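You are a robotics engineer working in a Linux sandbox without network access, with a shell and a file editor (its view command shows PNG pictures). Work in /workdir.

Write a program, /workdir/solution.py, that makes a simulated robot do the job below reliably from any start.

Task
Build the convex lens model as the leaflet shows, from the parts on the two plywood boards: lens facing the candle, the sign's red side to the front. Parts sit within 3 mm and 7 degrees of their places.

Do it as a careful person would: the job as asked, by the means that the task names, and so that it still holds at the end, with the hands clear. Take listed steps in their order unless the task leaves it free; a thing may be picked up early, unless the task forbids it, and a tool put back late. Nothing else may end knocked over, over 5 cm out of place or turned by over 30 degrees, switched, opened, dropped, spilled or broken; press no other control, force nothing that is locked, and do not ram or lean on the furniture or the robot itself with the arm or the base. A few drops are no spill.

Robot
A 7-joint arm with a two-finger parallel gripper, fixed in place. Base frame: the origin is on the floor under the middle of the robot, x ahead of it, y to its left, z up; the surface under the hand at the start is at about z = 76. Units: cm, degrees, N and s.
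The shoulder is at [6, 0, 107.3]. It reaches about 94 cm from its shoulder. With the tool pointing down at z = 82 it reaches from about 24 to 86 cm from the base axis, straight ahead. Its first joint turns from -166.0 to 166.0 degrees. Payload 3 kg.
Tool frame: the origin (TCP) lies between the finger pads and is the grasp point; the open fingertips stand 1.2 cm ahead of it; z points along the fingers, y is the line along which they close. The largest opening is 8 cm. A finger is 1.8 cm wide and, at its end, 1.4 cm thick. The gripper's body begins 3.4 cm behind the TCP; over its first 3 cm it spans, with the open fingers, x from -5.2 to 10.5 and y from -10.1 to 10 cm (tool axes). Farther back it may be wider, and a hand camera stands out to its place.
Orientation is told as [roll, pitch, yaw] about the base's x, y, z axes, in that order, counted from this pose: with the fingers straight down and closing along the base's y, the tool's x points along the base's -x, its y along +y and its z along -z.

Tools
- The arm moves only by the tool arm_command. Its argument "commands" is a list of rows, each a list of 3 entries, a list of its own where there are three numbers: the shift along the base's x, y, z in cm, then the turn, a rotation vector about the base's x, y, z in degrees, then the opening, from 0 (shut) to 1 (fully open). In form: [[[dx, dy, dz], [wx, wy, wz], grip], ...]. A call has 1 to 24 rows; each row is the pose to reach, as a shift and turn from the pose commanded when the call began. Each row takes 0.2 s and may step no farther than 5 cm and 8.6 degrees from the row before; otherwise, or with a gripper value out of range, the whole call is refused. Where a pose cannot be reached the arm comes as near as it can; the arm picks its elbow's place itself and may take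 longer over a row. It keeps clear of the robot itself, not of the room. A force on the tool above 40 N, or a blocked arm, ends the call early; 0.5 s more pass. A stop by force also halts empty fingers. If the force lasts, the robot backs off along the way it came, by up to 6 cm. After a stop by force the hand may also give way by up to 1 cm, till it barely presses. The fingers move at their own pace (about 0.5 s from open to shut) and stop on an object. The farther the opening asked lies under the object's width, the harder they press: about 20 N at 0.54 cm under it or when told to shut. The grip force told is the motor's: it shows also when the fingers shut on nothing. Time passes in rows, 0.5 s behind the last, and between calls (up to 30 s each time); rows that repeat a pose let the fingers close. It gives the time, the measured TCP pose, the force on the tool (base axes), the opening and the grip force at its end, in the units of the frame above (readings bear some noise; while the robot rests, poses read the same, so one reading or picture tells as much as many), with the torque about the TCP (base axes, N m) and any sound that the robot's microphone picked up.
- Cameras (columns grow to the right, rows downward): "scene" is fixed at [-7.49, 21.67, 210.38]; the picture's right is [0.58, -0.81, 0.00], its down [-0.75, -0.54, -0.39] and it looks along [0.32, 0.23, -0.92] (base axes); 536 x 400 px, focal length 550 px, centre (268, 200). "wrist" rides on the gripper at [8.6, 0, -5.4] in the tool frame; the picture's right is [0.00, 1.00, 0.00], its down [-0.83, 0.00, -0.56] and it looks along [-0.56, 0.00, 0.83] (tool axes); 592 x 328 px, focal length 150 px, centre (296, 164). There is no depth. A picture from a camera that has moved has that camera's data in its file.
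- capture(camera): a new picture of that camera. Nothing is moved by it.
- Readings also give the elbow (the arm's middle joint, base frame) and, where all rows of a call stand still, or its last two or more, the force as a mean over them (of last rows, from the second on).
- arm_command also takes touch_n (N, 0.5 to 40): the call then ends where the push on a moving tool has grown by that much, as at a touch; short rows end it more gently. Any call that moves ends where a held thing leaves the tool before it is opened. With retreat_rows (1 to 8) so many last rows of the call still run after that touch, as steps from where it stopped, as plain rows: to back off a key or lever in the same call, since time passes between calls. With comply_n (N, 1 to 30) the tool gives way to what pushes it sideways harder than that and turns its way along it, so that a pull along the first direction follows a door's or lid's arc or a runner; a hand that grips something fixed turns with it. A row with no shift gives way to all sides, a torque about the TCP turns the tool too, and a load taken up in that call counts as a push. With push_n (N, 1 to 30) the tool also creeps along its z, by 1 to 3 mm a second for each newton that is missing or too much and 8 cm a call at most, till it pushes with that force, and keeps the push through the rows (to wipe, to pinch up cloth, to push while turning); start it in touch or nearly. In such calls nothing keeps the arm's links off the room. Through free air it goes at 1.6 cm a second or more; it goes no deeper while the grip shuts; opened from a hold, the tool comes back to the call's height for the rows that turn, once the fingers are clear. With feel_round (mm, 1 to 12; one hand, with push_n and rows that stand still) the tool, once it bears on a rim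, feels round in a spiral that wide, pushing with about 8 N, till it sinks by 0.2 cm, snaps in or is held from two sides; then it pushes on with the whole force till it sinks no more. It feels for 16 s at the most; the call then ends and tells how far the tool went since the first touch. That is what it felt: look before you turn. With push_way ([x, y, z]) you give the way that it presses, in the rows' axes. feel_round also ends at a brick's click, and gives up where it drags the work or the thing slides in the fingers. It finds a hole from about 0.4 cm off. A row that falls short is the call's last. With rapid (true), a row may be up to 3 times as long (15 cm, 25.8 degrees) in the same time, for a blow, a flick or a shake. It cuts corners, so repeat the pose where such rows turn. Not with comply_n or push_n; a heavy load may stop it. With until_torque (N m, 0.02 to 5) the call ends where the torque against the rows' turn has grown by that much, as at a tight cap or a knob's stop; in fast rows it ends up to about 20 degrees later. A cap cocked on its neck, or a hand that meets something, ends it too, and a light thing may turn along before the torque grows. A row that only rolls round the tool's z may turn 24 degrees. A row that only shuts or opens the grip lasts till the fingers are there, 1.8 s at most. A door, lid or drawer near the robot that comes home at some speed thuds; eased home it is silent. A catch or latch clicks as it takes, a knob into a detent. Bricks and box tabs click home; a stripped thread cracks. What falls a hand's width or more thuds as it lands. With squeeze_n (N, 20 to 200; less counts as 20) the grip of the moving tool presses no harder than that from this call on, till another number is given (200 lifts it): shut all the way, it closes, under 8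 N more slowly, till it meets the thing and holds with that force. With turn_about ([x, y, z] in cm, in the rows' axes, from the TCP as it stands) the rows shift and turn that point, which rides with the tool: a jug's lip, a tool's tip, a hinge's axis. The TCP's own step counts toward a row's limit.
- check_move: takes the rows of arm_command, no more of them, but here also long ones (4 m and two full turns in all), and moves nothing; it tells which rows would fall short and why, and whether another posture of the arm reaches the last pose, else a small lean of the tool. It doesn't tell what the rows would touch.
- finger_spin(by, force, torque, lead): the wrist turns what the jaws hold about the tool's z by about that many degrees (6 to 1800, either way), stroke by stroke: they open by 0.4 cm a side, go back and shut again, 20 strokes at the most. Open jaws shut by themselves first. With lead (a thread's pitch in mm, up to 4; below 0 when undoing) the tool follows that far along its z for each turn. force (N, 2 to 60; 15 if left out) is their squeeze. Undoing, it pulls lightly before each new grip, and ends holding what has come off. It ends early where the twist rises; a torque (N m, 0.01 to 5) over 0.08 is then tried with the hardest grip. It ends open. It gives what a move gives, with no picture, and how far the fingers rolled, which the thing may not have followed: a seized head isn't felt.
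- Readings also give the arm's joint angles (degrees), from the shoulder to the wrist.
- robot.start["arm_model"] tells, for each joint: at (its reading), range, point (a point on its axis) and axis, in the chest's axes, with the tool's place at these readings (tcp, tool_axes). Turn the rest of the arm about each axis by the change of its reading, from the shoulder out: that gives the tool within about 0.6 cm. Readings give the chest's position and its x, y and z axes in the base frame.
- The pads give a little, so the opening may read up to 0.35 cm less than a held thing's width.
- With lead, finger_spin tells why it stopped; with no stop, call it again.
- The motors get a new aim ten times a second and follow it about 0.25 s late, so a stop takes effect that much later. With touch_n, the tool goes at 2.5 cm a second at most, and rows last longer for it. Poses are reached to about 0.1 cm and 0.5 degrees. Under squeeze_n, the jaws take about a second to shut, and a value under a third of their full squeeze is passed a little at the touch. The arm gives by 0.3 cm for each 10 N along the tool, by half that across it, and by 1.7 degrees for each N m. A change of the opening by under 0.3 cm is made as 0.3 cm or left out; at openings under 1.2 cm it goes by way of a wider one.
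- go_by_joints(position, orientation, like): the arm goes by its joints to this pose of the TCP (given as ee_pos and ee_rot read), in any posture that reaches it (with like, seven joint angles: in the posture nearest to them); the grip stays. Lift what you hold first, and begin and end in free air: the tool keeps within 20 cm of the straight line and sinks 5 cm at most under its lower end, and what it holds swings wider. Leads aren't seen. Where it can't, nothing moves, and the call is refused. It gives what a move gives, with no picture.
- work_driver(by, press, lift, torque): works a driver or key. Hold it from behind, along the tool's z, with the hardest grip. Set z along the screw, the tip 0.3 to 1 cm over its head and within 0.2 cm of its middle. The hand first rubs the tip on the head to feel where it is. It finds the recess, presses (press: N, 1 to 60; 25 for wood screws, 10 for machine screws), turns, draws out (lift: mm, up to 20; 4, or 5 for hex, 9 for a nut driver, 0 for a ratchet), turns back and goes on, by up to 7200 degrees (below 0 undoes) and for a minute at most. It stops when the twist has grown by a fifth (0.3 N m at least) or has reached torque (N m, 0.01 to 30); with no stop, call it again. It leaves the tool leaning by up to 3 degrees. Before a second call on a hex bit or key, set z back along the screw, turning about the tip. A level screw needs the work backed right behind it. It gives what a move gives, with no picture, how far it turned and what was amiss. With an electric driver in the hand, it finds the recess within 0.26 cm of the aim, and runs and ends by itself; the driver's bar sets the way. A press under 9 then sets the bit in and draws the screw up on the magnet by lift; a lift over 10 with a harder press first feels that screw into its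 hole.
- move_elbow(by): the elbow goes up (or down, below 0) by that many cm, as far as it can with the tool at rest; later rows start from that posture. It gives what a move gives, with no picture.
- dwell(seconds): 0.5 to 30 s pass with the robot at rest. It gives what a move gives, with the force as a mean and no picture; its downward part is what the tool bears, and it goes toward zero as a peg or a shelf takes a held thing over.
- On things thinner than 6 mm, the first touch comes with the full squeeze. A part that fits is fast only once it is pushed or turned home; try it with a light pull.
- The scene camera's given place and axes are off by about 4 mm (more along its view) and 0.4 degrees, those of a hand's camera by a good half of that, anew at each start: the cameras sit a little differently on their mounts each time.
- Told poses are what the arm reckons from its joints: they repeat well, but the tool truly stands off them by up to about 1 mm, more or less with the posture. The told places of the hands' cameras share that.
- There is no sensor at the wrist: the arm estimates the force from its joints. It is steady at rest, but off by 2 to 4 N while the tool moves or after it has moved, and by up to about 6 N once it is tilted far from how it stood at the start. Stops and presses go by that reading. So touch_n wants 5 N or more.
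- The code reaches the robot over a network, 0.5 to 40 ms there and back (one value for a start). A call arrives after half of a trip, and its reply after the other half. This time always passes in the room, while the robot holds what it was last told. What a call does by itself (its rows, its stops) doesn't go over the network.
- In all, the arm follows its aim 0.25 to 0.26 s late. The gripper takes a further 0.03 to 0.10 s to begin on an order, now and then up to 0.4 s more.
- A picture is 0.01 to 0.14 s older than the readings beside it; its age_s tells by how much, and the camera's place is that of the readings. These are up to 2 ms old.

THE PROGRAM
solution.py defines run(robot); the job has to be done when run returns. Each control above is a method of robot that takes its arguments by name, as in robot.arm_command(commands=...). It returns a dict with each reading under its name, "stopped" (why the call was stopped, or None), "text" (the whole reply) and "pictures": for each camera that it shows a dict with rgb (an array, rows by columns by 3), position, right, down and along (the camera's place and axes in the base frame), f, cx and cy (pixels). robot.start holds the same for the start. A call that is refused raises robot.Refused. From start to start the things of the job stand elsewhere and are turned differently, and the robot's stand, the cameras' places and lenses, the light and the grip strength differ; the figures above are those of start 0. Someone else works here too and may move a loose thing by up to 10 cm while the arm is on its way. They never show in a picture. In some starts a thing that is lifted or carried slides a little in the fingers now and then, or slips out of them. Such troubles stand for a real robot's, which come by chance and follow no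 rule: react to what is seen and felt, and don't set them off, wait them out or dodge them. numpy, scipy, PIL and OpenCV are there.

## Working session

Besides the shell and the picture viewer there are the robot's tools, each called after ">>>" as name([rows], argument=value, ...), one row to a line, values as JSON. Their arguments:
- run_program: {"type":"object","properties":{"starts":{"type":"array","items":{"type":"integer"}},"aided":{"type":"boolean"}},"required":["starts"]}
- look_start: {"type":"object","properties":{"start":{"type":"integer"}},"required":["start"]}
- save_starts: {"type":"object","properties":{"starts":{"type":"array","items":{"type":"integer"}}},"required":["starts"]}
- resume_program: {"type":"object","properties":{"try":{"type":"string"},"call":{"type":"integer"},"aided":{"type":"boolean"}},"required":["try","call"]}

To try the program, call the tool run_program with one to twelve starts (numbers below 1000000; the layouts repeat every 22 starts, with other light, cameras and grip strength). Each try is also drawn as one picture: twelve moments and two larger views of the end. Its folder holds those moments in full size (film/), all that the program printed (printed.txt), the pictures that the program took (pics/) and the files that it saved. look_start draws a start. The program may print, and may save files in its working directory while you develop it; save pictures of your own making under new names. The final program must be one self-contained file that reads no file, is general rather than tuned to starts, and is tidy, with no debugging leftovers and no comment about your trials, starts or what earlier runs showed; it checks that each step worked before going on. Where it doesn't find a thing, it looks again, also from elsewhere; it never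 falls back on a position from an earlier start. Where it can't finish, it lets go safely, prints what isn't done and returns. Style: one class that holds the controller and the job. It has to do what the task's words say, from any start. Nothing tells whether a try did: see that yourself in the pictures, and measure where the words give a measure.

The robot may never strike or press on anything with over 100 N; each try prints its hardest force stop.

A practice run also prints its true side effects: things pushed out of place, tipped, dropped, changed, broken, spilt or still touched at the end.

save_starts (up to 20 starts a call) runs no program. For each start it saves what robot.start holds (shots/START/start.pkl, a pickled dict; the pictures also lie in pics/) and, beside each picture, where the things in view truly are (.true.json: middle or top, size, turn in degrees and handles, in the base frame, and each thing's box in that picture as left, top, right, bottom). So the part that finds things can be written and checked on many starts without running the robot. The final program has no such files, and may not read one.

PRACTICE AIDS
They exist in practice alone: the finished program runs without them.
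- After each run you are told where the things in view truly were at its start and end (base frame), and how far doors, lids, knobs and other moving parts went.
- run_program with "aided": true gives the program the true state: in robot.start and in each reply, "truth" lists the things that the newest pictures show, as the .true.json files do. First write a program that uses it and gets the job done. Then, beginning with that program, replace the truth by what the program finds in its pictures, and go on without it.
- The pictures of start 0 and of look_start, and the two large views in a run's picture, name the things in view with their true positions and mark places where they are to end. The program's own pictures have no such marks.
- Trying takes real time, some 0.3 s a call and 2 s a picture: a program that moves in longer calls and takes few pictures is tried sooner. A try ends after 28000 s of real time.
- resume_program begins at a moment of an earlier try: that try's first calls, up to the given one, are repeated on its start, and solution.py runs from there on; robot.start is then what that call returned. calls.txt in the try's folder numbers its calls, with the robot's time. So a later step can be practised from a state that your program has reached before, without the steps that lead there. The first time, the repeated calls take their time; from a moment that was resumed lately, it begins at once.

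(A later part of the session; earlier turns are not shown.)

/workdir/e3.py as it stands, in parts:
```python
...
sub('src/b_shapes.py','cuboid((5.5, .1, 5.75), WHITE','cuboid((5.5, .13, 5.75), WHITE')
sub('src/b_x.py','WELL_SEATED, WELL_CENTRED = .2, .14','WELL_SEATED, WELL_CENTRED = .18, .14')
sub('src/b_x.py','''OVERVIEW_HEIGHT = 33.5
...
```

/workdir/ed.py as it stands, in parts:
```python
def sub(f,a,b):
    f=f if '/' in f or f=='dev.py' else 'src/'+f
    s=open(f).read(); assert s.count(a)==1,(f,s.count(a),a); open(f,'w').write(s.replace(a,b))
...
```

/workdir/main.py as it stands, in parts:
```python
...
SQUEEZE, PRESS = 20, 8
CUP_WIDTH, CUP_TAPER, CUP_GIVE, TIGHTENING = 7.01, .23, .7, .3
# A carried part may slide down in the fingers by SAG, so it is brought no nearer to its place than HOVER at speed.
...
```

```bash
cd /workdir && sed -n '/PLAN cup/,$p' runs/041_start1096/log.txt | head -24 | cut -c1-170; echo; sed -n '/PLAN lens/,$p' runs/041_start1102/log.txt | grep -v "measure \(base\|lens board\)" | cut -c1-170 | head -60; cat t42.py
```

```text
132 PLAN cup [65.52 40.87 77.74] h-0.1 t0.0 tool tilt 0.0 grip [-0. -0.  7.] station None
140  measure cup [13] True 0.90 d[-0.3 -0.5  0.2]mm r[-0.  0. -0.]
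145  measure cup [13, 14] True 0.82 d[-0.5 -0.8  0.3]mm r[-0.1  0.1  0.2]
147    STOP stopped in row 5: the held thing left the too [1.4, 0.7, -0.1] None w 4.62
149  picked w 4.74 2.1
153    true in hand [-0.06 -0.05  7.86] noted [ 0.07 -0.    3.16]
153  held cup [15] d[0. 0. 0.]mm r[0. 0. 0.] w 4.7
153 TROUBLE the cup slipped out
161  locate cup [16, 17] 28 [65.48 40.78 77.72] h-0.2 t0.0 seat0 ['0.74/1.29', '0.17/1.05']
161 SCOUT cup [65.48 40.78 77.72] h-0.2 t0.0 true [([65.5, 40.8, 81.4], 180.0, 0)]
176  locate cup [18] 12 [65.48 40.77 77.76] h-0.1 t0.1 seat0 ['0.48/0.60', '0.28/0.53']
183  locate cup [18, 19] 2.5 [65.52 40.8  77.72] h-0.4 t0.0 seat0 ['0.92/1.20', '0.14/1.21']
183 PLAN cup [65.52 40.8  77.72] h-0.4 t0.0 tool tilt 0.0 grip [ 0. -0.  7.] station None
191  measure cup [20] True 0.87 d[-0.2 -0.   0.1]mm r[-0.   0.   0.1]
196  measure cup [20, 21] True 0.84 d[-0.3 -0.2  0.4]mm r[-0.1  0.   0.2]
200  picked w 4.85 8.8
204    true in hand [ 0.04 -0.12  3.35] noted [ 0.01 -0.    3.19]
204  held cup [22] d[-0.2 -0.3 -0. ]mm r[ 0.   0.1 -0. ] w 4.85
208    true in hand [ 0.12 -0.1   3.38] noted [-0.01 -0.03  3.19]
208  held cup [23] d[0.1 0.  0.1]mm r[ 0.   0.1 -0. ] w 4.85
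208  measure base [23] True 0.81 d[-0.1 -0.1  0. ]mm r[ 0.  0. -0.]
212    true in hand [ 0.07 -0.06  3.33] noted [0.01 0.   3.2 ]
212  held cup [24] d[ 0.  -0.4  0. ]mm r[ 0.   0.1 -0. ] w 4.85
212  measure base [24] True 0.86 d[0.  0.1 0.2]mm r[0. 0. 0.]

185 PLAN lens [51.6  38.98 78.95] h130.6 t89.8 tool tilt 35.0 grip [ 0.9 -0.6 -0. ] station None
192  measure lens [22] True 0.53 d[ 0.4 -0.1  0. ]mm r[-0.  -0.1 -0.2]
196  measure lens [22, 23] True 0.68 d[ 0.2 -0.   0. ]mm r[-0.1 -0.7  0.2]
200  picked w 0.63 28.2
204    true in hand [ 0.01 -0.04  1.18] noted [0.03 0.   1.12]
204  held lens [24] d[0.  0.3 0. ]mm r[ 0. -0. -0.] w 0.62
216    true in hand [0.35 0.01 2.79] noted [0.03 0.03 1.12]
216  held lens [25] d[ 0.   0.7 -0. ]mm r[-0. -0.  0.] w 0.35
216  measure cup [25] True 0.62 d[0.1 0.1 0. ]mm r[ 0.  -0.   0.9]
221    true in hand [ 0.38 -0.07  2.8 ] noted [0.03 0.07 1.12]
221  held lens [26] d[ 0.   0.9 -0. ]mm r[ 0. -0.  0.] w 0.35
221  measure cup [26] True 0.48 d[-0.2  1.6 -0. ]mm r[-0.   0.  -0.2]
225    STOP stopped in row 10: touch;'s line, as far alon [1.1, -1.2, 4.5] None w 0.35
225  LOWER lens from d[ 0.3 -0.1 16. ]mm r[ 0.2  0.1 -0.1] -> d[ 0.5 -0.6 12.9]mm r[ 0.2 -0.  -0.1] left 1.29 F [ 0.1 -0.4  1. ]
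226    true in hand [ 0.37 -0.01  2.83] noted [0.03 0.09 1.12]
226  held lens [27] d[ 0.  1. -0.]mm r[ 0. -0.  0.] w 0.35
226  measure cup [27] True 0.39 d[ 0.1  0.7 -0. ]mm r[-0.   0.   0.2]
231    STOP stopped in row 9: touch;'s line, as far along [0.2, -1.8, 4.6] None w 0.34
231  LOWER lens from d[-0.1 -0.1 15. ]mm r[-0.1 -0.2  0.5] -> d[-0.4  0.4 13.9]mm r[-0.1 -0.3  0.3] left 1.39 F [-0.5 -0.2  1.8]
236 TROUBLE the lens doesn't go into its place
250    true in hand [0.36 0.04 2.82] noted [0.03 0.1  1.12]
250  held lens [28] d[-0.  -0.4 -0. ]mm r[ 0. -0.  0.] w 0.34
255    STOP stopped in row 7: touch;'s line, as far along [0.3, 0.2, 3.1] None w 0.34
257    STOP stopped in row 7: touch;'s line, as far along [0.8, 0.7, 2.3] None w 0.34
257  LOWER lens from d[ 0.8  0.  16.7]mm r[-0.1 -0.1  0. ] -> d[ 0.5  0.6 16.8]mm r[-0.1 -0.1  0. ] left 1.68 F [ 0.5  0.5 -0.8]
258  sag 1.68
265    true in hand [0.39 0.03 2.87] noted [-0.11 -0.04  2.79]
265  held lens [29] d[-0.  -0.4 -0. ]mm r[ 0. -0. -0.] w 0.34
265  measure cup [29] True 0.77 d[ 0.9 -0.6  0. ]mm r[-0.   0.   0.6]
269    true in hand [0.33 0.04 2.88] noted [-0.11 -0.08  2.79]
269  held lens [30] d[ 0.  -0.5 -0. ]mm r[ 0.  0. -0.] w 0.34
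269  measure cup [30] True 0.76 d[ 0.2 -0.1  0. ]mm r[-0.   0.  -0.5]
276  LOWER lens from d[ 0.2 -0.2 14.7]mm r[ 0.2 -0.2  0. ] -> d[-0.1 -0.1 -1.2]mm r[ 0.2 -0.2  0. ] left -0.12 F [ 0.3 -0.3  1. ]
286  measure lens [31, 32] True 0.75 d[ 1.3 -3.2  1.3]mm r[-0.   6.9 -0.9]
286  measure cup [31, 32] True 0.77 d[-0.2 -2.2 -0. ]mm r[ 0.  -0.  -1.5]
286 INSPECT lens False [0.24 6.71] [ 0.13 -0.2  -0.01]
286 INSPECT cup True [0.09 1.01] [-0.01 -0.09  0.01]
286 PLAN lens [35.51 62.54 86.7 ] h-43.4 t96.7 tool tilt 7.0 grip [ 1.1  0.  -0. ] station None
289  measure lens [33] True 0.75 d[ 0.3 -0.  -0. ]mm r[-0.  -0.5 -0.2]
293  measure lens [33, 34] True 0.80 d[ 0.3  0.  -0. ]mm r[-0.1 -0.9 -0.6]
297  picked w 0.63 27.3
301    true in hand [-0.02  0.04  1.02] noted [-0.02  0.    1.13]
301  held lens [35] d[ 0.  -0.8 -0. ]mm r[ 0. -0.  0.] w 0.63
303    true in hand [-0.02  0.03  1.04] noted [-0.02 -0.08  1.13]
303  held lens [36] d[ 0.  -1.2  0. ]mm r[0. 0. 0.] w 0.63
303  measure cup [36] True 0.84 d[ 0.2 -0.3  0. ]mm r[-0.  -0.  -0.3]
307    true in hand [-0.01 -0.01  1.08] noted [-0.02 -0.12  1.13]
307  held lens [37] d[-0.  -0.8 -0. ]mm r[0. 0. 0.] w 0.62
307  measure cup [37] True 0.86 d[-0.1 -0.2  0. ]mm r[-0.  -0.  -0.3]
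315  LOWER lens from d[ 0.3 -0.3 14.8]mm r[-0.1 -0.3 -0.1] -> d[ 0.2 -0.1 -1. ]mm r[-0.1 -0.3 -0.1] left -0.10 F [-0.1  0.4  3.1]
326  measure lens [38, 39] True 0.78 d[0.9 0.1 1.2]mm r[0.  5.9 0.6]
326  measure cup [38, 39] True 0.82 d[-0.1 -0.2  0. ]mm r[-0.  0. -0.]
326 INSPECT lens True [0.18 5.59] [ 0.1  -0.15 -0.  ]
330 END cpu 73 shots 41
from replay import *
b,S=load(sys.argv[1]); ids=eval(sys.argv[2]); ims=[]
for i in ids:
    s=S[i]; im=s['shot']['rgb'][:,:,::-1].copy(); cv2.putText(im,f"{i} t{s['reading']['clock']:.0f}",(5,20),0,.6,(0,0,255),2); ims.append(im)
    print(i,s['reading']['ee_pos'],s['reading']['ee_rot'],'F',s['reading']['force'],'T',s['reading']['wrist_torque'],[(x['name'][:12],x['centre'],x['tilt']) for x in s.get('truth') or [] if 'screen' in x['name']])
ims+=[ims[0]*0]*(-len(ims)%3)
cv2.imwrite('v/a.png',np.vstack([np.hstack(ims[i:i+3]) for i in range(0,len(ims),3)]))
```

```bash
cd /workdir && for s in 1067 1089 1085; do echo == $s; grep -E "INSPECT|CHECK|calib" runs/040_start$s/log.txt | cut -c1-120; done; python t20.py 040 | cut -c1-200; python t37.py 040 041 | cut -c1-200
```

```text
== 1067
60 calib d[-1.6  1.3 -2.5]mm r[ 0.3  0.2 -0.1] [32.34 49.12 78.32] h-52.2 t0.1 0.83
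197 INSPECT first block True [0.06 0.36] [-0.02 -0.06  0.  ]
260 INSPECT second block True [0.05 0.65] [-0.01 -0.05  0.  ]
335 INSPECT screen True [0.18 3.05] [ 0.16 -0.07 -0.  ]
405 INSPECT cup True [0.02 0.8 ] [-0.01 -0.01  0.01]
460 INSPECT lens True [0.14 4.85] [ 0.14 -0.02 -0.01]
515 INSPECT cap True [0.04 0.25] [-0.03  0.02 -0.  ]
572 INSPECT candle True [0.05 0.58] [-0.04 -0.01  0.  ]
630 INSPECT sign True [0.03 0.41] [-0.03 -0.01  0.  ]
630 CHECK
648 INSPECT first block True [0.01 1.01] [0.01 0.   0.  ]
648 INSPECT second block True [0.06 0.26] [-0.06  0.    0.  ]
648 INSPECT screen False [0.27 4.23] [ 0.27 -0.02 -0.  ]
648 INSPECT cup True [0.04 0.98] [ 0.   -0.04  0.  ]
648 INSPECT lens True [0.17 4.2 ] [ 0.15 -0.08  0.  ]
648 INSPECT cap True [0.04 0.22] [-0.    0.04 -0.  ]
648 INSPECT candle True [0.15 0.71] [-0.14 -0.04  0.  ]
648 INSPECT sign True [0.07 0.67] [-0.06 -0.03  0.  ]
672 INSPECT screen False [0.24 3.89] [ 0.23 -0.05 -0.  ]
672 INSPECT first block True [0.09 1.03] [-0.09 -0.01  0.  ]
672 INSPECT second block True [0.12 0.22] [-0.12 -0.02  0.  ]
722 INSPECT screen True [0.12 2.58] [ 0.11 -0.03 -0.01]
722 CHECK
739 INSPECT first block True [0.04 0.65] [-0.03  0.03  0.  ]
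739 INSPECT second block True [0.04 0.31] [-0.03 -0.02  0.  ]
739 INSPECT screen True [0.16 2.55] [0.16 0.01 0.  ]
739 INSPECT cup True [0.04 1.15] [ 0.   -0.04  0.  ]
739 INSPECT lens False [0.2  6.08] [ 0.17 -0.11 -0.  ]
739 INSPECT cap True [0.07 0.14] [-0.07 -0.01  0.  ]
739 INSPECT candle False [0.22 0.97] [-0.19 -0.12  0.  ]
739 INSPECT sign True [0.06 0.59] [-0.06 -0.01  0.  ]
748 INSPECT lens True [0.16 5.69] [ 0.14 -0.07  0.  ]
752 INSPECT candle True [0.11 0.77] [-0.1  -0.04  0.  ]
== 1089
58 calib d[-1.6  0.2 -1. ]mm r[0.1 0.  0.4] [32.5  49.16 78.46] h-52.4 t0.0 0.88
173 INSPECT first block True [0.04 0.41] [-0.01  0.04 -0.  ]
232 INSPECT second block True [0.01 0.1 ] [-0.   -0.01  0.  ]
310 INSPECT screen False [0.32 0.52] [-0.05  0.32  0.  ]
310 INSPECT first block True [0.04 0.33] [-0.04 -0.01 -0.  ]
310 INSPECT second block True [0.06 0.07] [ 0.   -0.06  0.  ]
360 INSPECT screen True [0.09 1.58] [0.09 0.01 0.01]
421 INSPECT cup True [0.05 0.26] [0.01 0.05 0.01]
474 INSPECT lens True [0.13 1.21] [0.11 0.06 0.  ]
525 INSPECT cap True [0.04 0.22] [-0.04 -0.01 -0.  ]
584 INSPECT candle True [0.13 0.04] [0.01 0.13 0.  ]
641 INSPECT sign True [0.07 0.25] [-0.07  0.01  0.  ]
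641 CHECK
659 INSPECT first block True [0.06 0.74] [0.05 0.03 0.  ]
659 INSPECT second block True [0.04 0.91] [-0.01 -0.04 -0.  ]
659 INSPECT screen True [0.14 2.06] [ 0.14 -0.01 -0.  ]
659 INSPECT cup True [0.11 0.07] [0.08 0.08 0.  ]
659 INSPECT lens True [0.13 1.05] [ 0.13  0.   -0.  ]
659 INSPECT cap True [0.06 0.07] [-0.02  0.06  0.  ]
659 INSPECT candle True [0.07 1.76] [-0.06  0.02 -0.  ]
659 INSPECT sign True [0.06 0.46] [-0.06 -0.02 -0.01]
== 1085
60 calib d[3.5 2.  0.6]mm r[-0.1 -0.1 -0. ] [38.66 55.07 78.42] h-56.9 t0.1 0.88
193 INSPECT first block True [0.04 0.3 ] [-0.02 -0.04  0.  ]
474 INSPECT second block True [0.06 0.08] [-0.06 -0.01  0.01]
602 INSPECT screen False [0.25 1.99] [-0.21 -0.13  0.01]
602 INSPECT first block True [0.06 0.28] [-0.06 -0.01  0.01]
602 INSPECT second block True [0.02 0.67] [-0.01  0.02  0.01]
650 INSPECT screen True [0.17 1.43] [-0.17 -0.01  0.01]
771 INSPECT cup True [0.02 0.34] [ 0.01 -0.    0.02]
830 INSPECT lens False [0.13 6.19] [-0.07 -0.11 -0.01]
830 INSPECT cup True [0.05 1.01] [ 0.04 -0.    0.02]
870 INSPECT lens True [0.18 0.79] [ 0.14 -0.11  0.  ]
938 INSPECT cap True [0.1  0.06] [ 0.04 -0.1   0.  ]
990 INSPECT candle True [0.09 0.34] [ 0.07 -0.05 -0.  ]
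1048 INSPECT sign True [0.13 3.67] [-0.03 -0.13 -0.  ]
1048 CHECK
1065 INSPECT first block True [0.07 0.89] [ 0.06  0.02 -0.  ]
1065 INSPECT second block True [0.06 1.11] [ 0.06  0.01 -0.  ]
1065 INSPECT screen True [0.2  1.99] [-0.2  -0.03  0.  ]
1065 INSPECT cup True [0.11 1.29] [ 0.1  -0.03  0.  ]
1065 INSPECT lens True [0.09 0.89] [ 0.06 -0.07  0.  ]
1065 INSPECT cap True [0.07 0.1 ] [-0.03 -0.06 -0.  ]
1065 INSPECT candle True [0.1  1.76] [-0.01 -0.1  -0.  ]
1065 INSPECT sign True [0.16 3.13] [-0.09 -0.13 -0.  ]
040_start1067 inhand [-0.03 -0.09 -0.03] [-0.03  0.05 -0.04] true [ 0.34 -0.05] t 3 y0.2 seen [ 0.16 -0.07 -0 blk [((0.03), (1.2)), ((-0.05), (0.2))]
040_start1079 inhand [-0.03 -0.02  0.14] [-0.02 -0.07  0.15] true [-0.16  0.15] t 1 y0.1 seen [-0.18  0.13  0 blk [((0.03), (1.1)), ((-0.06), (1.1))]
040_start1079 inhand [-0.01  0.02  0.13] [-0.02 -0.07  0.15] true [-0.15  0.01] t 2 y-0.9 seen [-0.21 -0.    0 blk [((-0.04), (-0.9)), ((-0.06), (-0.9))]
040_start1085 inhand [0.16 0.01 1.53] [ 0.04 -0.15 -0.01] true [-0.15 -0.17] t 2 y-1.1 seen [-0.21 -0.13  0 blk [((0.03), (-1.1)), ((0.04), (-1.1))]
040_start1085 inhand [0.03 0.02 0.98] [ 0.04 -0.15 -0.01] true [-0.18 -0.04] t 2 y-0.1 seen [-0.2  -0.03  0 blk [((0.03), (-1.1)), ((0.04), (-1.1))]
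040_start1086 inhand [0.06 0.04 0.08] [0.04 0.02 0.13] true [0.01 0.04] t 0 y0.0 seen [-0.03  0.06 -0 blk [((0.01), (1.0)), ((-0.06), (1.0))]
040_start1087 inhand [ 0.04  0.05 -0.03] [ 0.04  0.02 -0.07] true [0.16 0.05] t 1 y0.9 seen [ 0.04 -0.01  0 blk [((0.06), (0.9)), ((-0.04), (0.9))]
040_start1088 inhand [ 0.06 -0.01  0.07] [ 0.   -0.24  0.06] true [ 0.   -0.02] t 0 y-0.3 seen [-0.01  0.01  0 blk [((-0.04), (-1.3)), ((-0.02), (-0.3))]
040_start1089 inhand [0.16 0.03 0.09] [0.13 0.02 0.13] true [0.07 0.26] t 0 y0.4 seen [-0.05  0.32  0 blk [((0.05), (0.4)), ((0.02), (1.4))]
040_start1089 inhand [-0.01 -0.01  0.18] [0.13 0.02 0.13] true [0.24 0.  ] t 2 y-0.6 seen [ 0.14 -0.01 -0 blk [((0.12), (-0.6)), ((0.08), (-0.6))]
040_start1090 inhand [ 0.07  0.07 -0.01] [ 0.09 -0.12 -0.06] true [0.01 0.02] t 0 y-0.6 seen [-0.08 -0.09  0 blk [((-0.03), (-0.6)), ((-0.02), (-0.6))]
040_start1091 inhand [-0.14 -0.03  0.04] [-0.08  0.01  0.02] true [-0.02 -0.06] t 0 y0.2 seen [-0.04  0.03  0 blk [((0.03), (0.2)), ((-0.05), (1.2))]
040_start1092 inhand [ 0.06  0.05 -0.08] [ 0.05 -0.09 -0.06] true [ 0.01 -0.13] t 0 y1.0 seen [-0.05 -0.06  0 blk [((0.02), (1.0)), ((-0.05), (1.0))]
040_start1093 inhand [-0.06  0.06  0.22] [-0.09 -0.04  0.17] true [ 0.01 -0.09] t 0 y0.3 seen [-0.04 -0.14  0 blk [((-0.03), (1.3)), ((-0.09), (0.3))]
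040_start1094 inhand [ 0.07 -0.01  0.04] [ 0.07 -0.01  0.02] true [0.04 0.06] t 0 y-0.9 seen [-0.1   0.07  0 blk [((-0.05), (-0.9)), ((0.03), (-0.9))]
base noted - true [0.016 0.016 0.021] [0.048 0.079 0.056] 11
first block   true [-0.014  0.006  0.011] [0.056 0.056 0.022] seen [0.029 0.011 0.   ] diff sd [0.07  0.052 0.022] max true 0.12
second block  true [0.015 0.011 0.   ] [0.057 0.032 0.016] seen [-0.001 -0.016 -0.   ] diff sd [0.07  0.026 0.016] max true 0.12
screen        true [ 0.02  -0.028  0.006] [0.138 0.071 0.019] seen [-0.032 -0.03   0.002] diff sd [0.041 0.046 0.018] max true 0.26
cup           true [ 0.008 -0.013  0.   ] [0.066 0.083 0.001] seen [ 0.01  -0.013  0.004] diff sd [0.042 0.052 0.001] max true 0.15
lens          true [ 0.026 -0.02   0.   ] [0.108 0.103 0.001] seen [ 0.012 -0.012  0.002] diff sd [0.062 0.051 0.002] max true 0.25
cap           true [-0.028 -0.002 -0.005] [0.049 0.067 0.018] seen [-0.046 -0.004 -0.001] diff sd [0.037 0.037 0.018] max true 0.12
candle        true [-0.042  0.018 -0.005] [0.046 0.086 0.018] seen [-0.056 -0.025 -0.001] diff sd [0.046 0.062 0.018] max true 0.18
sign          true [-0.009 -0.01  -0.01 ] [0.055 0.07  0.014] seen [-0.034 -0.038 -0.002] diff sd [0.046 0.052 0.015] max true 0.14
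```

```bash
cd /workdir && python - <<'E'
from ed import *
sub('src/b_x.py','7.01, .23, .7, .3','7.01, .23, .75, .3')
E
./build.sh; echo '{}' > hooks.json; awk 'length>120' main.py; sed -n 344,372p main.py; cp main.py solution.py; grep -n "open(\|import \|truth" solution.py; python -c "import solution"; wc solution.py
```

```text
    rows += [stroke((-20, v, 0), (20, v, 0), Z, Z, CORNER, 2) for v in (.7, 9.4, 18.2, 26.9)]
    rows += [stroke((u, 9.4, 0), (u, 26.9, 0), Z, Z, CORNER, 2) for u in (-10.1, 0, 10.1)]
    return shape([carry_marks(sheet, np.vstack(rows))],
                 [box((-15, 15), (-1.8, 20), (-2.3, 0)), box((-21.5, 21.5), (-.5, 30.5), (-3, .5), sheet)])


def make_seat(support, place, depth=1.2, fall=0.0):
    """A slot or hole: what it is in, a part's pose in it, how deep the part is put in and how far it then falls."""
    return SimpleNamespace(support=support, place=place, depth=depth, fall=fall)


def fan(most):
    return np.arange(-most, most + 1, 10)


def clears(grips, part):
    """Whether the hand's body keeps off a part at each grip."""
    return box_gaps(carry_boxes(grips, HAND), part.boxes, .5).min(-1) > .3


def make_grips(name, sides, slants, depths):
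    """Tool poses in a part's frame, with their costs: a row of slants for each side and each depth of grip."""
    sides, poses, costs = chain(sides), [], []
    for side, depth in product(sides, depths):
        poses.extend(side @ turn(Y, slants) @ shift(0, 0, depth) @ DOWN)
        costs.extend(np.abs(slants) / 120 + (np.abs(side - sides[0])[:3, 3].sum() + depth - depths[0]) / 7)
    poses = np.array(poses)
    closings = chain(SHAPES[name].twins, sides, BOTH_WAYS)[:, :3, 1]
    return SimpleNamespace(poses=poses, costs=np.where(clears(poses, SHAPES[name]), costs, np.inf),
5:from itertools import product
6:from types import SimpleNamespace
8:import cv2
9:import numpy as np
10:from scipy.spatial.transform import Rotation
 1763 11150 94147 solution.py
```

>>> run_program(starts=[2000,2001,2002,2003,2004,2005,2006,2007,2008,2009,2010])

```text
start 2000: the program ran to its end; ended at 1030 s after 496 calls; force stops 0; side effects: none; picture: runs/042_start2000/film.png
truly, at the start (base frame, cm): lens model base middle [58.4, 16.1, 77.8], turned -88.0 degrees; slotted block middle [53.6, 47.2, 79.2], turned -116.0 degrees; slotted block middle [61.1, 58.5, 77.2], turned 177.0 degrees; white screen board middle [63.2, 46.2, 82.1], turned -92.0 degrees; red title sign middle [57.9, 46.4, 78.9], turned -92.0 degrees; slit paper cup middle [63.7, -19.4, 81.4], turned -151.0 degrees; round glass lens middle [52.5, -11.0, 78.9], turned -176.0 degrees; green bottle cap middle [49.2, -16.1, 78.5], turned 48.0 degrees; yellow candle middle [52.6, -20.0, 80.0], turned 94.0 degrees; screen parts board middle [57.4, 46.4, 76.8], turned -92.0 degrees
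truly, at the end (base frame, cm): lens model base middle [58.4, 16.1, 77.8], turned -88.0 degrees; slotted block middle [54.4, 31.0, 79.1], turned -89.0 degrees; slotted block middle [61.2, 31.2, 79.1], turned -89.0 degrees; white screen board middle [57.9, 31.1, 84.8], turned -179.0 degrees; red title sign middle [53.5, 9.3, 79.8], turned -88.0 degrees; slit paper cup middle [58.3, 16.7, 82.2], turned 1.0 degrees; round glass lens middle [58.3, 16.7, 86.7], turned -178.0 degrees; green bottle cap middle [58.9, 2.2, 78.7], turned 36.0 degrees; yellow candle middle [58.9, 2.2, 81.7], turned 133.0 degrees
truly, parts that move: lighter trigger slides from 0 (shut) to 8 (open) mm: -0 at the start, -0 to -0 on the way, -0 at the end; matchbox tray slides from 0 (shut) to 98 (open) mm: 0 at the start, 0 to 0 on the way, 0 at the end
The model is built.

start 2001: the program ran to its end; ended at 730 s after 345 calls; force stops 0; side effects: none; picture: runs/042_start2001/film.png
truly, at the start (base frame, cm): lens model base middle [35.2, 53.1, 77.8], turned -36.0 degrees; slotted block middle [3.5, 64.2, 79.2], turned 140.0 degrees; slotted block middle [8.8, 58.9, 77.2], turned 24.0 degrees; white screen board middle [6.4, 74.3, 82.1], turned -44.0 degrees; red title sign middle [2.6, 70.5, 78.9], turned -44.0 degrees; slit paper cup middle [51.6, 31.3, 81.4], turned 18.0 degrees; round glass lens middle [44.7, 22.4, 78.9], turned -139.0 degrees; green bottle cap middle [62.4, 24.3, 77.7], turned -95.0 degrees; yellow candle middle [50.2, 15.2, 80.0], turned 131.0 degrees; screen parts board middle [2.3, 70.1, 76.8], turned -44.0 degrees
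truly, at the end (base frame, cm): lens model base middle [35.2, 53.1, 77.8], turned -36.0 degrees; slotted block middle [21.1, 59.2, 79.1], turned 143.0 degrees; slotted block middle [25.1, 64.6, 79.1], turned -37.0 degrees; white screen board middle [23.1, 62.0, 84.8], turned -127.0 degrees; red title sign middle [37.6, 45.1, 79.8], turned -36.0 degrees; slit paper cup middle [34.9, 53.4, 82.2], turned 54.0 degrees; round glass lens middle [34.8, 53.4, 86.7], turned 49.0 degrees; green bottle cap middle [46.5, 44.8, 78.7], turned -31.0 degrees; yellow candle middle [46.4, 44.8, 81.7], turned -136.0 degrees; lens parts board middle [50.6, 22.2, 76.8], turned -49.0 degrees
truly, parts that move: lighter trigger slides from 0 (shut) to 8 (open) mm: -0 at the start, -0 to -0 on the way, -0 at the end; matchbox tray slides from 0 (shut) to 98 (open) mm: 0 at the start, 0 to 0 on the way, 0 at the end
The model is built.

start 2002: the program ran to its end; ended at 1139 s after 545 calls; force stops 0; side effects: none; picture: runs/042_start2002/film.png
truly, at the start (base frame, cm): lens model base middle [38.5, 55.5, 77.8], turned -45.0 degrees; slotted block middle [8.1, 67.2, 79.2], turned 156.0 degrees; slotted block middle [26.4, 77.8, 77.2], turned -127.0 degrees; white screen board middle [15.7, 79.3, 82.1], turned -45.0 degrees; red title sign middle [12.0, 75.5, 78.9], turned -45.0 degrees; slit paper cup middle [56.0, 38.9, 81.4], turned -136.0 degrees; round glass lens middle [51.4, 30.6, 78.9], turned -143.0 degrees; green bottle cap middle [64.7, 24.1, 78.5], turned 9.0 degrees; yellow candle middle [56.3, 23.0, 80.0], turned 127.0 degrees; screen parts board middle [11.6, 75.2, 76.8], turned -45.0 degrees
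truly, at the end (base frame, cm): lens model base middle [38.5, 55.5, 77.8], turned -45.0 degrees; slotted block middle [30.3, 68.6, 79.1], turned -44.0 degrees; slotted block middle [25.5, 63.7, 79.1], turned -44.0 degrees; white screen board middle [27.9, 66.1, 84.8], turned -134.0 degrees; red title sign middle [39.5, 47.2, 79.8], turned -45.0 degrees; slit paper cup middle [38.1, 55.9, 82.2], turned -135.0 degrees; round glass lens middle [38.1, 56.0, 86.7], turned 45.0 degrees; green bottle cap middle [48.4, 45.7, 78.7], turned 77.0 degrees; yellow candle middle [48.3, 45.7, 81.7], turned -76.0 degrees
truly, parts that move: lighter trigger slides from 0 (shut) to 8 (open) mm: -0 at the start, -0 to -0 on the way, -0 at the end
Trouble: the first block has slid in the fingers
Trouble: the second block doesn't go into its place
Trouble: the screen doesn't go into its place
The model is built.

start 2003: the program ran to its end; ended at 957 s after 436 calls; force stops 0; side effects: none; picture: runs/042_start2003/film.png
truly, at the start (base frame, cm): lens model base middle [29.6, 45.8, 77.8], turned -48.0 degrees; slotted block middle [6.4, 84.6, 77.2], turned 97.0 degrees; slotted block middle [18.2, 70.1, 77.2], turned -58.0 degrees; white screen board middle [11.2, 72.0, 82.1], turned -66.0 degrees; red title sign middle [6.3, 69.9, 78.9], turned -66.0 degrees; slit paper cup middle [60.9, 16.9, 80.8], turned -163.0 degrees; round glass lens middle [45.4, 23.4, 78.9], turned -135.0 degrees; green bottle cap middle [48.4, 19.9, 78.5], turned -105.0 degrees; yellow candle middle [51.3, 16.6, 80.0], turned 135.0 degrees; screen parts board middle [5.9, 69.7, 76.8], turned -66.0 degrees
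truly, at the end (base frame, cm): lens model base middle [29.6, 45.8, 77.8], turned -48.0 degrees; slotted block middle [22.1, 59.2, 79.1], turned -47.0 degrees; slotted block middle [17.1, 54.6, 79.1], turned 133.0 degrees; white screen board middle [19.6, 56.9, 84.8], turned 43.0 degrees; red title sign middle [30.3, 37.6, 79.8], turned -48.0 degrees; slit paper cup middle [29.4, 46.1, 82.2], turned -138.0 degrees; round glass lens middle [29.3, 46.1, 86.7], turned -138.0 degrees; green bottle cap middle [39.1, 35.4, 78.7], turned -27.0 degrees; yellow candle middle [39.0, 35.4, 81.7], turned -143.0 degrees
truly, parts that move: lighter trigger slides from 0 (shut) to 8 (open) mm: -0 at the start, -0 to -0 on the way, -0 at the end; matchbox tray slides from 0 (shut) to 98 (open) mm: 0 at the start, 0 to 0 on the way, 0 at the end
Trouble: the second block doesn't go into its place
The model is built.

start 2004: the program ran to its end; ended at 787 s after 364 calls; force stops 0; side effects: none; picture: runs/042_start2004/film.png
truly, at the start (base frame, cm): lens model base middle [35.9, 62.4, 77.8], turned -42.0 degrees; slotted block middle [-3.4, 82.9, 77.2], turned -105.0 degrees; slotted block middle [8.8, 72.5, 79.2], turned -45.0 degrees; white screen board middle [14.4, 83.0, 82.1], turned -45.0 degrees; red title sign middle [10.6, 79.2, 78.9], turned -45.0 degrees; slit paper cup middle [58.2, 44.0, 81.4], turned 40.0 degrees; round glass lens middle [51.5, 39.0, 78.9], turned -140.0 degrees; green bottle cap middle [51.2, 32.7, 78.5], turned 170.0 degrees; yellow candle middle [56.9, 31.7, 80.0], turned 130.0 degrees; lens parts board middle [57.4, 38.8, 76.8], turned -50.0 degrees
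truly, at the end (base frame, cm): lens model base middle [35.9, 62.4, 77.8], turned -42.0 degrees; slotted block middle [22.5, 70.0, 79.1], turned -42.0 degrees; slotted block middle [27.1, 75.0, 79.1], turned -41.0 degrees; white screen board middle [25.0, 72.4, 84.8], turned -132.0 degrees; red title sign middle [37.3, 54.2, 79.8], turned -42.0 degrees; slit paper cup middle [35.6, 62.7, 82.2], turned 48.0 degrees; round glass lens middle [35.6, 62.7, 86.7], turned 48.0 degrees; green bottle cap middle [46.2, 53.0, 78.7], turned 127.0 degrees; yellow candle middle [46.2, 53.0, 81.7], turned 34.0 degrees
truly, parts that move: lighter trigger slides from 0 (shut) to 8 (open) mm: -0 at the start, -0 to -0 on the way, -0 at the end; matchbox tray slides from 0 (shut) to 98 (open) mm: 0 at the start, 0 to 0 on the way, 0 at the end
The model is built.

start 2005: the program ran to its end; ended at 743 s after 333 calls; force stops 0; side effects: none; picture: runs/042_start2005/film.png
truly, at the start (base frame, cm): lens model base middle [35.0, 51.2, 77.8], turned -32.0 degrees; slotted block middle [1.0, 73.5, 79.2], turned -95.0 degrees; slotted block middle [10.9, 84.6, 79.2], turned 10.0 degrees; white screen board middle [16.7, 77.4, 82.1], turned -45.0 degrees; red title sign middle [13.0, 73.6, 78.9], turned -45.0 degrees; slit paper cup middle [59.8, 32.0, 81.4], turned 94.0 degrees; round glass lens middle [50.1, 24.8, 78.9], turned -122.0 degrees; green bottle cap middle [54.8, 14.0, 77.5], turned -25.0 degrees; yellow candle middle [57.4, 19.5, 80.0], turned 148.0 degrees
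truly, at the end (base frame, cm): lens model base middle [35.0, 51.2, 77.8], turned -32.0 degrees; slotted block middle [20.5, 56.4, 79.1], turned -31.0 degrees; slotted block middle [24.1, 62.1, 79.1], turned -31.0 degrees; white screen board middle [22.3, 59.2, 84.8], turned 58.0 degrees; red title sign middle [37.8, 43.4, 79.8], turned -32.0 degrees; slit paper cup middle [34.6, 51.5, 82.2], turned 57.0 degrees; round glass lens middle [34.6, 51.4, 86.7], turned 57.0 degrees; green bottle cap middle [46.8, 43.8, 78.7], turned 9.0 degrees; yellow candle middle [46.8, 43.9, 81.7], turned 109.0 degrees
truly, parts that move: lighter trigger slides from 0 (shut) to 8 (open) mm: -0 at the start, -0 to -0 on the way, -0 at the end
The model is built.

start 2006: the program ran to its end; ended at 855 s after 409 calls; force stops 0; side effects: none; picture: runs/042_start2006/film.png
truly, at the start (base frame, cm): lens model base middle [42.6, 50.6, 77.8], turned -41.0 degrees; slotted block middle [17.6, 76.4, 79.2], turned -64.0 degrees; slotted block middle [12.5, 72.8, 79.2], turned 127.0 degrees; white screen board middle [20.6, 76.5, 82.1], turned -58.0 degrees; red title sign middle [16.1, 73.7, 78.9], turned -58.0 degrees; slit paper cup middle [64.5, 33.7, 81.4], turned 46.0 degrees; round glass lens middle [58.3, 28.0, 78.9], turned -134.0 degrees; green bottle cap middle [72.6, 29.9, 78.5], turned -152.0 degrees; yellow candle middle [64.3, 21.3, 80.0], turned 136.0 degrees; lens parts board middle [64.2, 28.3, 76.8], turned -44.0 degrees
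truly, at the end (base frame, cm): lens model base middle [42.6, 50.6, 77.8], turned -41.0 degrees; slotted block middle [29.1, 57.9, 79.1], turned 140.0 degrees; slotted block middle [33.5, 63.0, 79.1], turned 140.0 degrees; white screen board middle [31.3, 60.4, 84.8], turned 49.0 degrees; red title sign middle [44.3, 42.5, 79.8], turned -41.0 degrees; slit paper cup middle [42.3, 51.0, 82.2], turned 49.0 degrees; round glass lens middle [42.3, 51.1, 86.7], turned 49.0 degrees; green bottle cap middle [53.1, 41.4, 78.7], turned -76.0 degrees; yellow candle middle [53.1, 41.5, 81.7], turned -48.0 degrees
truly, parts that move: lighter trigger slides from 0 (shut) to 8 (open) mm: -0 at the start, -0 to -0 on the way, -0 at the end; matchbox tray slides from 0 (shut) to 98 (open) mm: 0 at the start, 0 to 0 on the way, 0 at the end
The model is built.

start 2007: the program ran to its end; ended at 750 s after 337 calls; force stops 0; side effects: none; picture: runs/042_start2007/film.png
truly, at the start (base frame, cm): lens model base middle [29.9, 62.5, 77.8], turned -48.0 degrees; slotted block middle [-6.2, 76.0, 79.2], turned -4.0 degrees; slotted block middle [6.1, 72.8, 79.2], turned -166.0 degrees; white screen board middle [6.5, 84.0, 82.1], turned -40.0 degrees; red title sign middle [3.0, 79.9, 78.9], turned -40.0 degrees; slit paper cup middle [56.5, 32.9, 81.4], turned -38.0 degrees; round glass lens middle [42.4, 30.8, 78.9], turned -140.0 degrees; green bottle cap middle [37.9, 32.2, 78.5], turned 5.0 degrees; yellow candle middle [47.6, 23.5, 80.0], turned 130.0 degrees; lens parts board middle [48.3, 30.5, 76.8], turned -50.0 degrees
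truly, at the end (base frame, cm): lens model base middle [29.9, 62.5, 77.8], turned -48.0 degrees; slotted block middle [22.4, 76.0, 79.1], turned -47.0 degrees; slotted block middle [17.3, 71.4, 79.1], turned -47.0 degrees; white screen board middle [19.9, 73.7, 84.8], turned -138.0 degrees; red title sign middle [30.6, 54.3, 79.8], turned -48.0 degrees; slit paper cup middle [29.6, 62.9, 82.2], turned 43.0 degrees; round glass lens middle [29.5, 62.9, 86.7], turned -138.0 degrees; green bottle cap middle [39.2, 52.1, 78.7], turned 16.0 degrees; yellow candle middle [39.2, 52.1, 81.7], turned 39.0 degrees
truly, parts that move: lighter trigger slides from 0 (shut) to 8 (open) mm: -0 at the start, -0 to -0 on the way, -0 at the end
Trouble: the fingers didn't close on the cup as they should
The model is built.

start 2008: the program ran to its end; ended at 816 s after 382 calls; force stops 0; side effects: none; picture: runs/042_start2008/film.png
truly, at the start (base frame, cm): lens model base middle [40.7, 49.6, 77.8], turned 161.0 degrees; slotted block middle [22.3, 69.8, 79.2], turned -108.0 degrees; slotted block middle [10.5, 70.8, 79.2], turned -20.0 degrees; white screen board middle [20.1, 80.7, 82.1], turned -45.0 degrees; red title sign middle [16.3, 77.0, 78.9], turned -45.0 degrees; slit paper cup middle [66.6, 34.5, 81.4], turned 40.0 degrees; round glass lens middle [59.8, 29.5, 78.9], turned -140.0 degrees; green bottle cap middle [61.7, 25.0, 78.5], turned 166.0 degrees; yellow candle middle [65.1, 22.2, 80.0], turned 130.0 degrees; lens parts board middle [65.7, 29.2, 76.8], turned -50.0 degrees; lens model leaflet middle [76.5, 51.4, 90.8], turned -40.0 degrees
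truly, at the end (base frame, cm): lens model base middle [40.7, 49.6, 77.8], turned 161.0 degrees; slotted block middle [53.8, 41.5, 79.1], turned -18.0 degrees; slotted block middle [56.0, 48.0, 79.1], turned -18.0 degrees; white screen board middle [54.7, 44.8, 84.8], turned -109.0 degrees; red title sign middle [36.0, 56.6, 79.8], turned 161.0 degrees; slit paper cup middle [41.0, 49.4, 82.2], turned 71.0 degrees; round glass lens middle [41.0, 49.5, 86.7], turned 71.0 degrees; green bottle cap middle [27.5, 54.2, 78.7], turned 63.0 degrees; yellow candle middle [27.5, 54.2, 81.7], turned -24.0 degrees
truly, parts that move: lighter trigger slides from 0 (shut) to 8 (open) mm: -0 at the start, -0 to -0 on the way, -0 at the end
The model is built.

start 2009: the program ran to its end; ended at 772 s after 341 calls; force stops 0; side effects: none; picture: runs/042_start2009/film.png
truly, at the start (base frame, cm): lens model base middle [38.7, 55.1, 77.8], turned -57.0 degrees; slotted block middle [3.8, 79.2, 79.2], turned 23.0 degrees; slotted block middle [22.8, 76.4, 77.2], turned 9.0 degrees; white screen board middle [12.6, 77.4, 82.1], turned -40.0 degrees; red title sign middle [9.2, 73.4, 78.9], turned -40.0 degrees; slit paper cup middle [59.7, 32.8, 81.4], turned 10.0 degrees; round glass lens middle [50.8, 27.4, 78.9], turned -147.0 degrees; green bottle cap middle [59.8, 15.5, 77.6], turned 59.0 degrees; yellow candle middle [55.2, 19.5, 80.0], turned 123.0 degrees; lens parts board middle [56.6, 26.4, 76.8], turned -57.0 degrees
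truly, at the end (base frame, cm): lens model base middle [38.7, 55.1, 77.8], turned -57.0 degrees; slotted block middle [33.4, 69.5, 79.1], turned 122.0 degrees; slotted block middle [27.6, 65.8, 79.1], turned -58.0 degrees; white screen board middle [30.6, 67.7, 84.8], turned -148.0 degrees; red title sign middle [38.1, 46.9, 79.8], turned -57.0 degrees; slit paper cup middle [38.5, 55.4, 82.2], turned 33.0 degrees; round glass lens middle [38.4, 55.3, 86.7], turned 32.0 degrees; green bottle cap middle [46.4, 43.3, 78.7], turned 109.0 degrees; yellow candle middle [46.4, 43.4, 81.7], turned -133.0 degrees
truly, parts that move: lighter trigger slides from 0 (shut) to 8 (open) mm: -0 at the start, -0 to -0 on the way, -0 at the end; matchbox tray slides from 0 (shut) to 98 (open) mm: 0 at the start, 0 to 0 on the way, 0 at the end
The model is built.

start 2010: the program ran to its end; ended at 744 s after 337 calls; force stops 0; side effects: none; picture: runs/042_start2010/film.png
truly, at the start (base frame, cm): lens model base middle [38.4, 48.2, 77.8], turned -34.0 degrees; slotted block middle [4.3, 64.0, 79.2], turned -44.0 degrees; slotted block middle [10.0, 52.3, 77.2], turned -110.0 degrees; white screen board middle [9.9, 69.7, 82.1], turned -44.0 degrees; red title sign middle [6.2, 65.9, 78.9], turned -44.0 degrees; slit paper cup middle [59.5, 27.1, 81.4], turned -10.0 degrees; round glass lens middle [51.4, 21.3, 78.9], turned -145.0 degrees; green bottle cap middle [61.0, 16.9, 78.5], turned 125.0 degrees; yellow candle middle [56.1, 13.5, 80.0], turned 125.0 degrees; screen parts board middle [5.9, 65.5, 76.8], turned -44.0 degrees
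truly, at the end (base frame, cm): lens model base middle [38.4, 48.2, 77.8], turned -34.0 degrees; slotted block middle [24.0, 53.7, 79.1], turned -35.0 degrees; slotted block middle [27.9, 59.4, 79.1], turned 145.0 degrees; white screen board middle [26.0, 56.6, 84.8], turned -125.0 degrees; red title sign middle [41.0, 40.4, 79.8], turned -34.0 degrees; slit paper cup middle [38.0, 48.5, 82.2], turned 56.0 degrees; round glass lens middle [38.0, 48.4, 86.7], turned 56.0 degrees; green bottle cap middle [50.0, 40.3, 78.7], turned 178.0 degrees; yellow candle middle [50.0, 40.2, 81.7], turned 61.0 degrees
truly, parts that move: lighter trigger slides from 0 (shut) to 8 (open) mm: -0 at the start, -0 to -0 on the way, -0 at the end; matchbox tray slides from 0 (shut) to 98 (open) mm: 0 at the start, 0 to 0 on the way, 0 at the end
The model is built.
```

```bash
cd /workdir && cat > measure.py <<'E'
import sys,numpy as np
# per line: start | base x y yaw | then x y z yaw for block, block, screen, sign, cup, lens, cap, candle
N=['blk','blk','screen','sign','cup','lens','cap','candle']
G=np.array([(-15,3.4,79.1),(-15,-3.4,79.1),(-15,0,84.8),(6.6,-5,79.8),(-.52,0,82.2),(-.52,0,86.7),(14,0,78.7),(14,0,81.7)])
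for l in open(sys.argv[1]):
    v=list(map(float,l.split())); s,b,P=int(v[0]),v[1:4],np.reshape(v[4:],(8,4))
    def loc(a):
        c,n=np.cos(np.radians(a)),np.sin(np.radians(a)); q=np.c_[(P[:,:2]-b[:2])@np.array([[c,-n],[n,c]]),P[:,2]]
        if q[0,1]<0: q[[0,1]]=q[[1,0]]
        return np.linalg.norm(q-G,axis=1)*10
    e=loc(b[2]); d=P[:,3]-b[2]
    y=[(d[0]+90)%180-90,(d[1]+90)%180-90,d[2]%180-90,(d[3]+180)%360-180,d[4]%180-90,d[5]%180-90]
    print(s,'mm',e.round(1),'worst',N[e.argmax()],'| yaw',np.array(y).astype(int))
E
cat > e042.txt <<'E'
2000 58.4 16.1 -88 54.4 31.0 79.1 -89 61.2 31.2 79.1 -89 57.9 31.1 84.8 -179 53.5 9.3 79.8 -88 58.3 16.7 82.2 1 58.3 16.7 86.7 -178 58.9 2.2 78.7 36 58.9 2.2 81.7 133
2001 35.2 53.1 -36 21.1 59.2 79.1 143 25.1 64.6 79.1 -37 23.1 62.0 84.8 -127 37.6 45.1 79.8 -36 34.9 53.4 82.2 54 34.8 53.4 86.7 49 46.5 44.8 78.7 -31 46.4 44.8 81.7 -136
2002 38.5 55.5 -45 30.3 68.6 79.1 -44 25.5 63.7 79.1 -44 27.9 66.1 84.8 -134 39.5 47.2 79.8 -45 38.1 55.9 82.2 -135 38.1 56.0 86.7 45 48.4 45.7 78.7 77 48.3 45.7 81.7 -76
2003 29.6 45.8 -48 22.1 59.2 79.1 -47 17.1 54.6 79.1 133 19.6 56.9 84.8 43 30.3 37.6 79.8 -48 29.4 46.1 82.2 -138 29.3 46.1 86.7 -138 39.1 35.4 78.7 -27 39.0 35.4 81.7 -143
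2004 35.9 62.4 -42 22.5 70.0 79.1 -42 27.1 75.0 79.1 -41 25.0 72.4 84.8 -132 37.3 54.2 79.8 -42 35.6 62.7 82.2 48 35.6 62.7 86.7 48 46.2 53.0 78.7 127 46.2 53.0 81.7 34
2005 35.0 51.2 -32 20.5 56.4 79.1 -31 24.1 62.1 79.1 -31 22.3 59.2 84.8 58 37.8 43.4 79.8 -32 34.6 51.5 82.2 57 34.6 51.4 86.7 57 46.8 43.8 78.7 9 46.8 43.9 81.7 109
2006 42.6 50.6 -41 29.1 57.9 79.1 140 33.5 63.0 79.1 140 31.3 60.4 84.8 49 44.3 42.5 79.8 -41 42.3 51.0 82.2 49 42.3 51.1 86.7 49 53.1 41.4 78.7 -76 53.1 41.5 81.7 -48
2007 29.9 62.5 -48 22.4 76.0 79.1 -47 17.3 71.4 79.1 -47 19.9 73.7 84.8 -138 30.6 54.3 79.8 -48 29.6 62.9 82.2 43 29.5 62.9 86.7 -138 39.2 52.1 78.7 16 39.2 52.1 81.7 39
2008 40.7 49.6 161 53.8 41.5 79.1 -18 56.0 48.0 79.1 -18 54.7 44.8 84.8 -109 36.0 56.6 79.8 161 41.0 49.4 82.2 71 41.0 49.5 86.7 71 27.5 54.2 78.7 63 27.5 54.2 81.7 -24
2009 38.7 55.1 -57 33.4 69.5 79.1 122 27.6 65.8 79.1 -58 30.6 67.7 84.8 -148 38.1 46.9 79.8 -57 38.5 55.4 82.2 33 38.4 55.3 86.7 32 46.4 43.3 78.7 109 46.4 43.4 81.7 -133
2010 38.4 48.2 -34 24.0 53.7 79.1 -35 27.9 59.4 79.1 145 26.0 56.6 84.8 -125 41.0 40.4 79.8 -34 38.0 48.5 82.2 56 38.0 48.4 86.7 56 50.0 40.3 78.7 178 50.0 40.2 81.7 61
E
python measure.py e042.txt; cat runs/042_start2008/printed.txt; ls runs/042_start2008/film | head -20
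```

```text
2000 mm [0.8 0.8 0.3 1.4 1.1 1.1 0.9 0.9] worst sign | yaw [-1 -1 -1  0 -1  0]
2001 mm [0.8 0.5 0.9 0.8 1.2 0.2 0.8 1.4] worst candle | yaw [-1 -1 -1  0  0 -5]
2002 mm [0.9 0.1 0.1 1.6 0.5 1.4 1.  1.4] worst sign | yaw [1 1 1 0 0 0]
2003 mm [0.2 1.  0.6 0.5 1.7 1.  1.3 0.3] worst cup | yaw [1 1 1 0 0 0]
2004 mm [0.8 0.9 2.5 1.7 1.  1.  1.1 1.1] worst screen | yaw [0 1 0 0 0 0]
2005 mm [0.7 1.4 0.6 1.6 0.5 0.9 0.8 1.4] worst sign | yaw [ 1  1  0  0 -1 -1]
2006 mm [0.1 0.6 0.5 0.  1.1 1.8 0.7 1.1] worst lens | yaw [1 1 0 0 0 0]
2007 mm [0.8 0.5 0.6 0.5 0.5 0.5 0.7 0.7] worst blk | yaw [1 1 0 0 1 0]
2008 mm [0.2 0.7 2.  1.5 1.9 2.  0.6 0.6] worst lens | yaw [1 1 0 0 0 0]
2009 mm [0.4 0.8 0.7 0.6 1.6 2.4 1.  0.9] worst lens | yaw [-1 -1 -1  0  0 -1]
2010 mm [0.3 0.9 0.4 0.8 0.3 1.  0.7 1.7] worst candle | yaw [-1 -1 -1  0  0  0]
The model is built.
00_0s.png
01_45s.png
02_96s.png
03_147s.png
04_187s.png
05_238s.png
06_282s.png
07_354s.png
08_442s.png
09_547s.png
10_677s.png
11_816s.png
```

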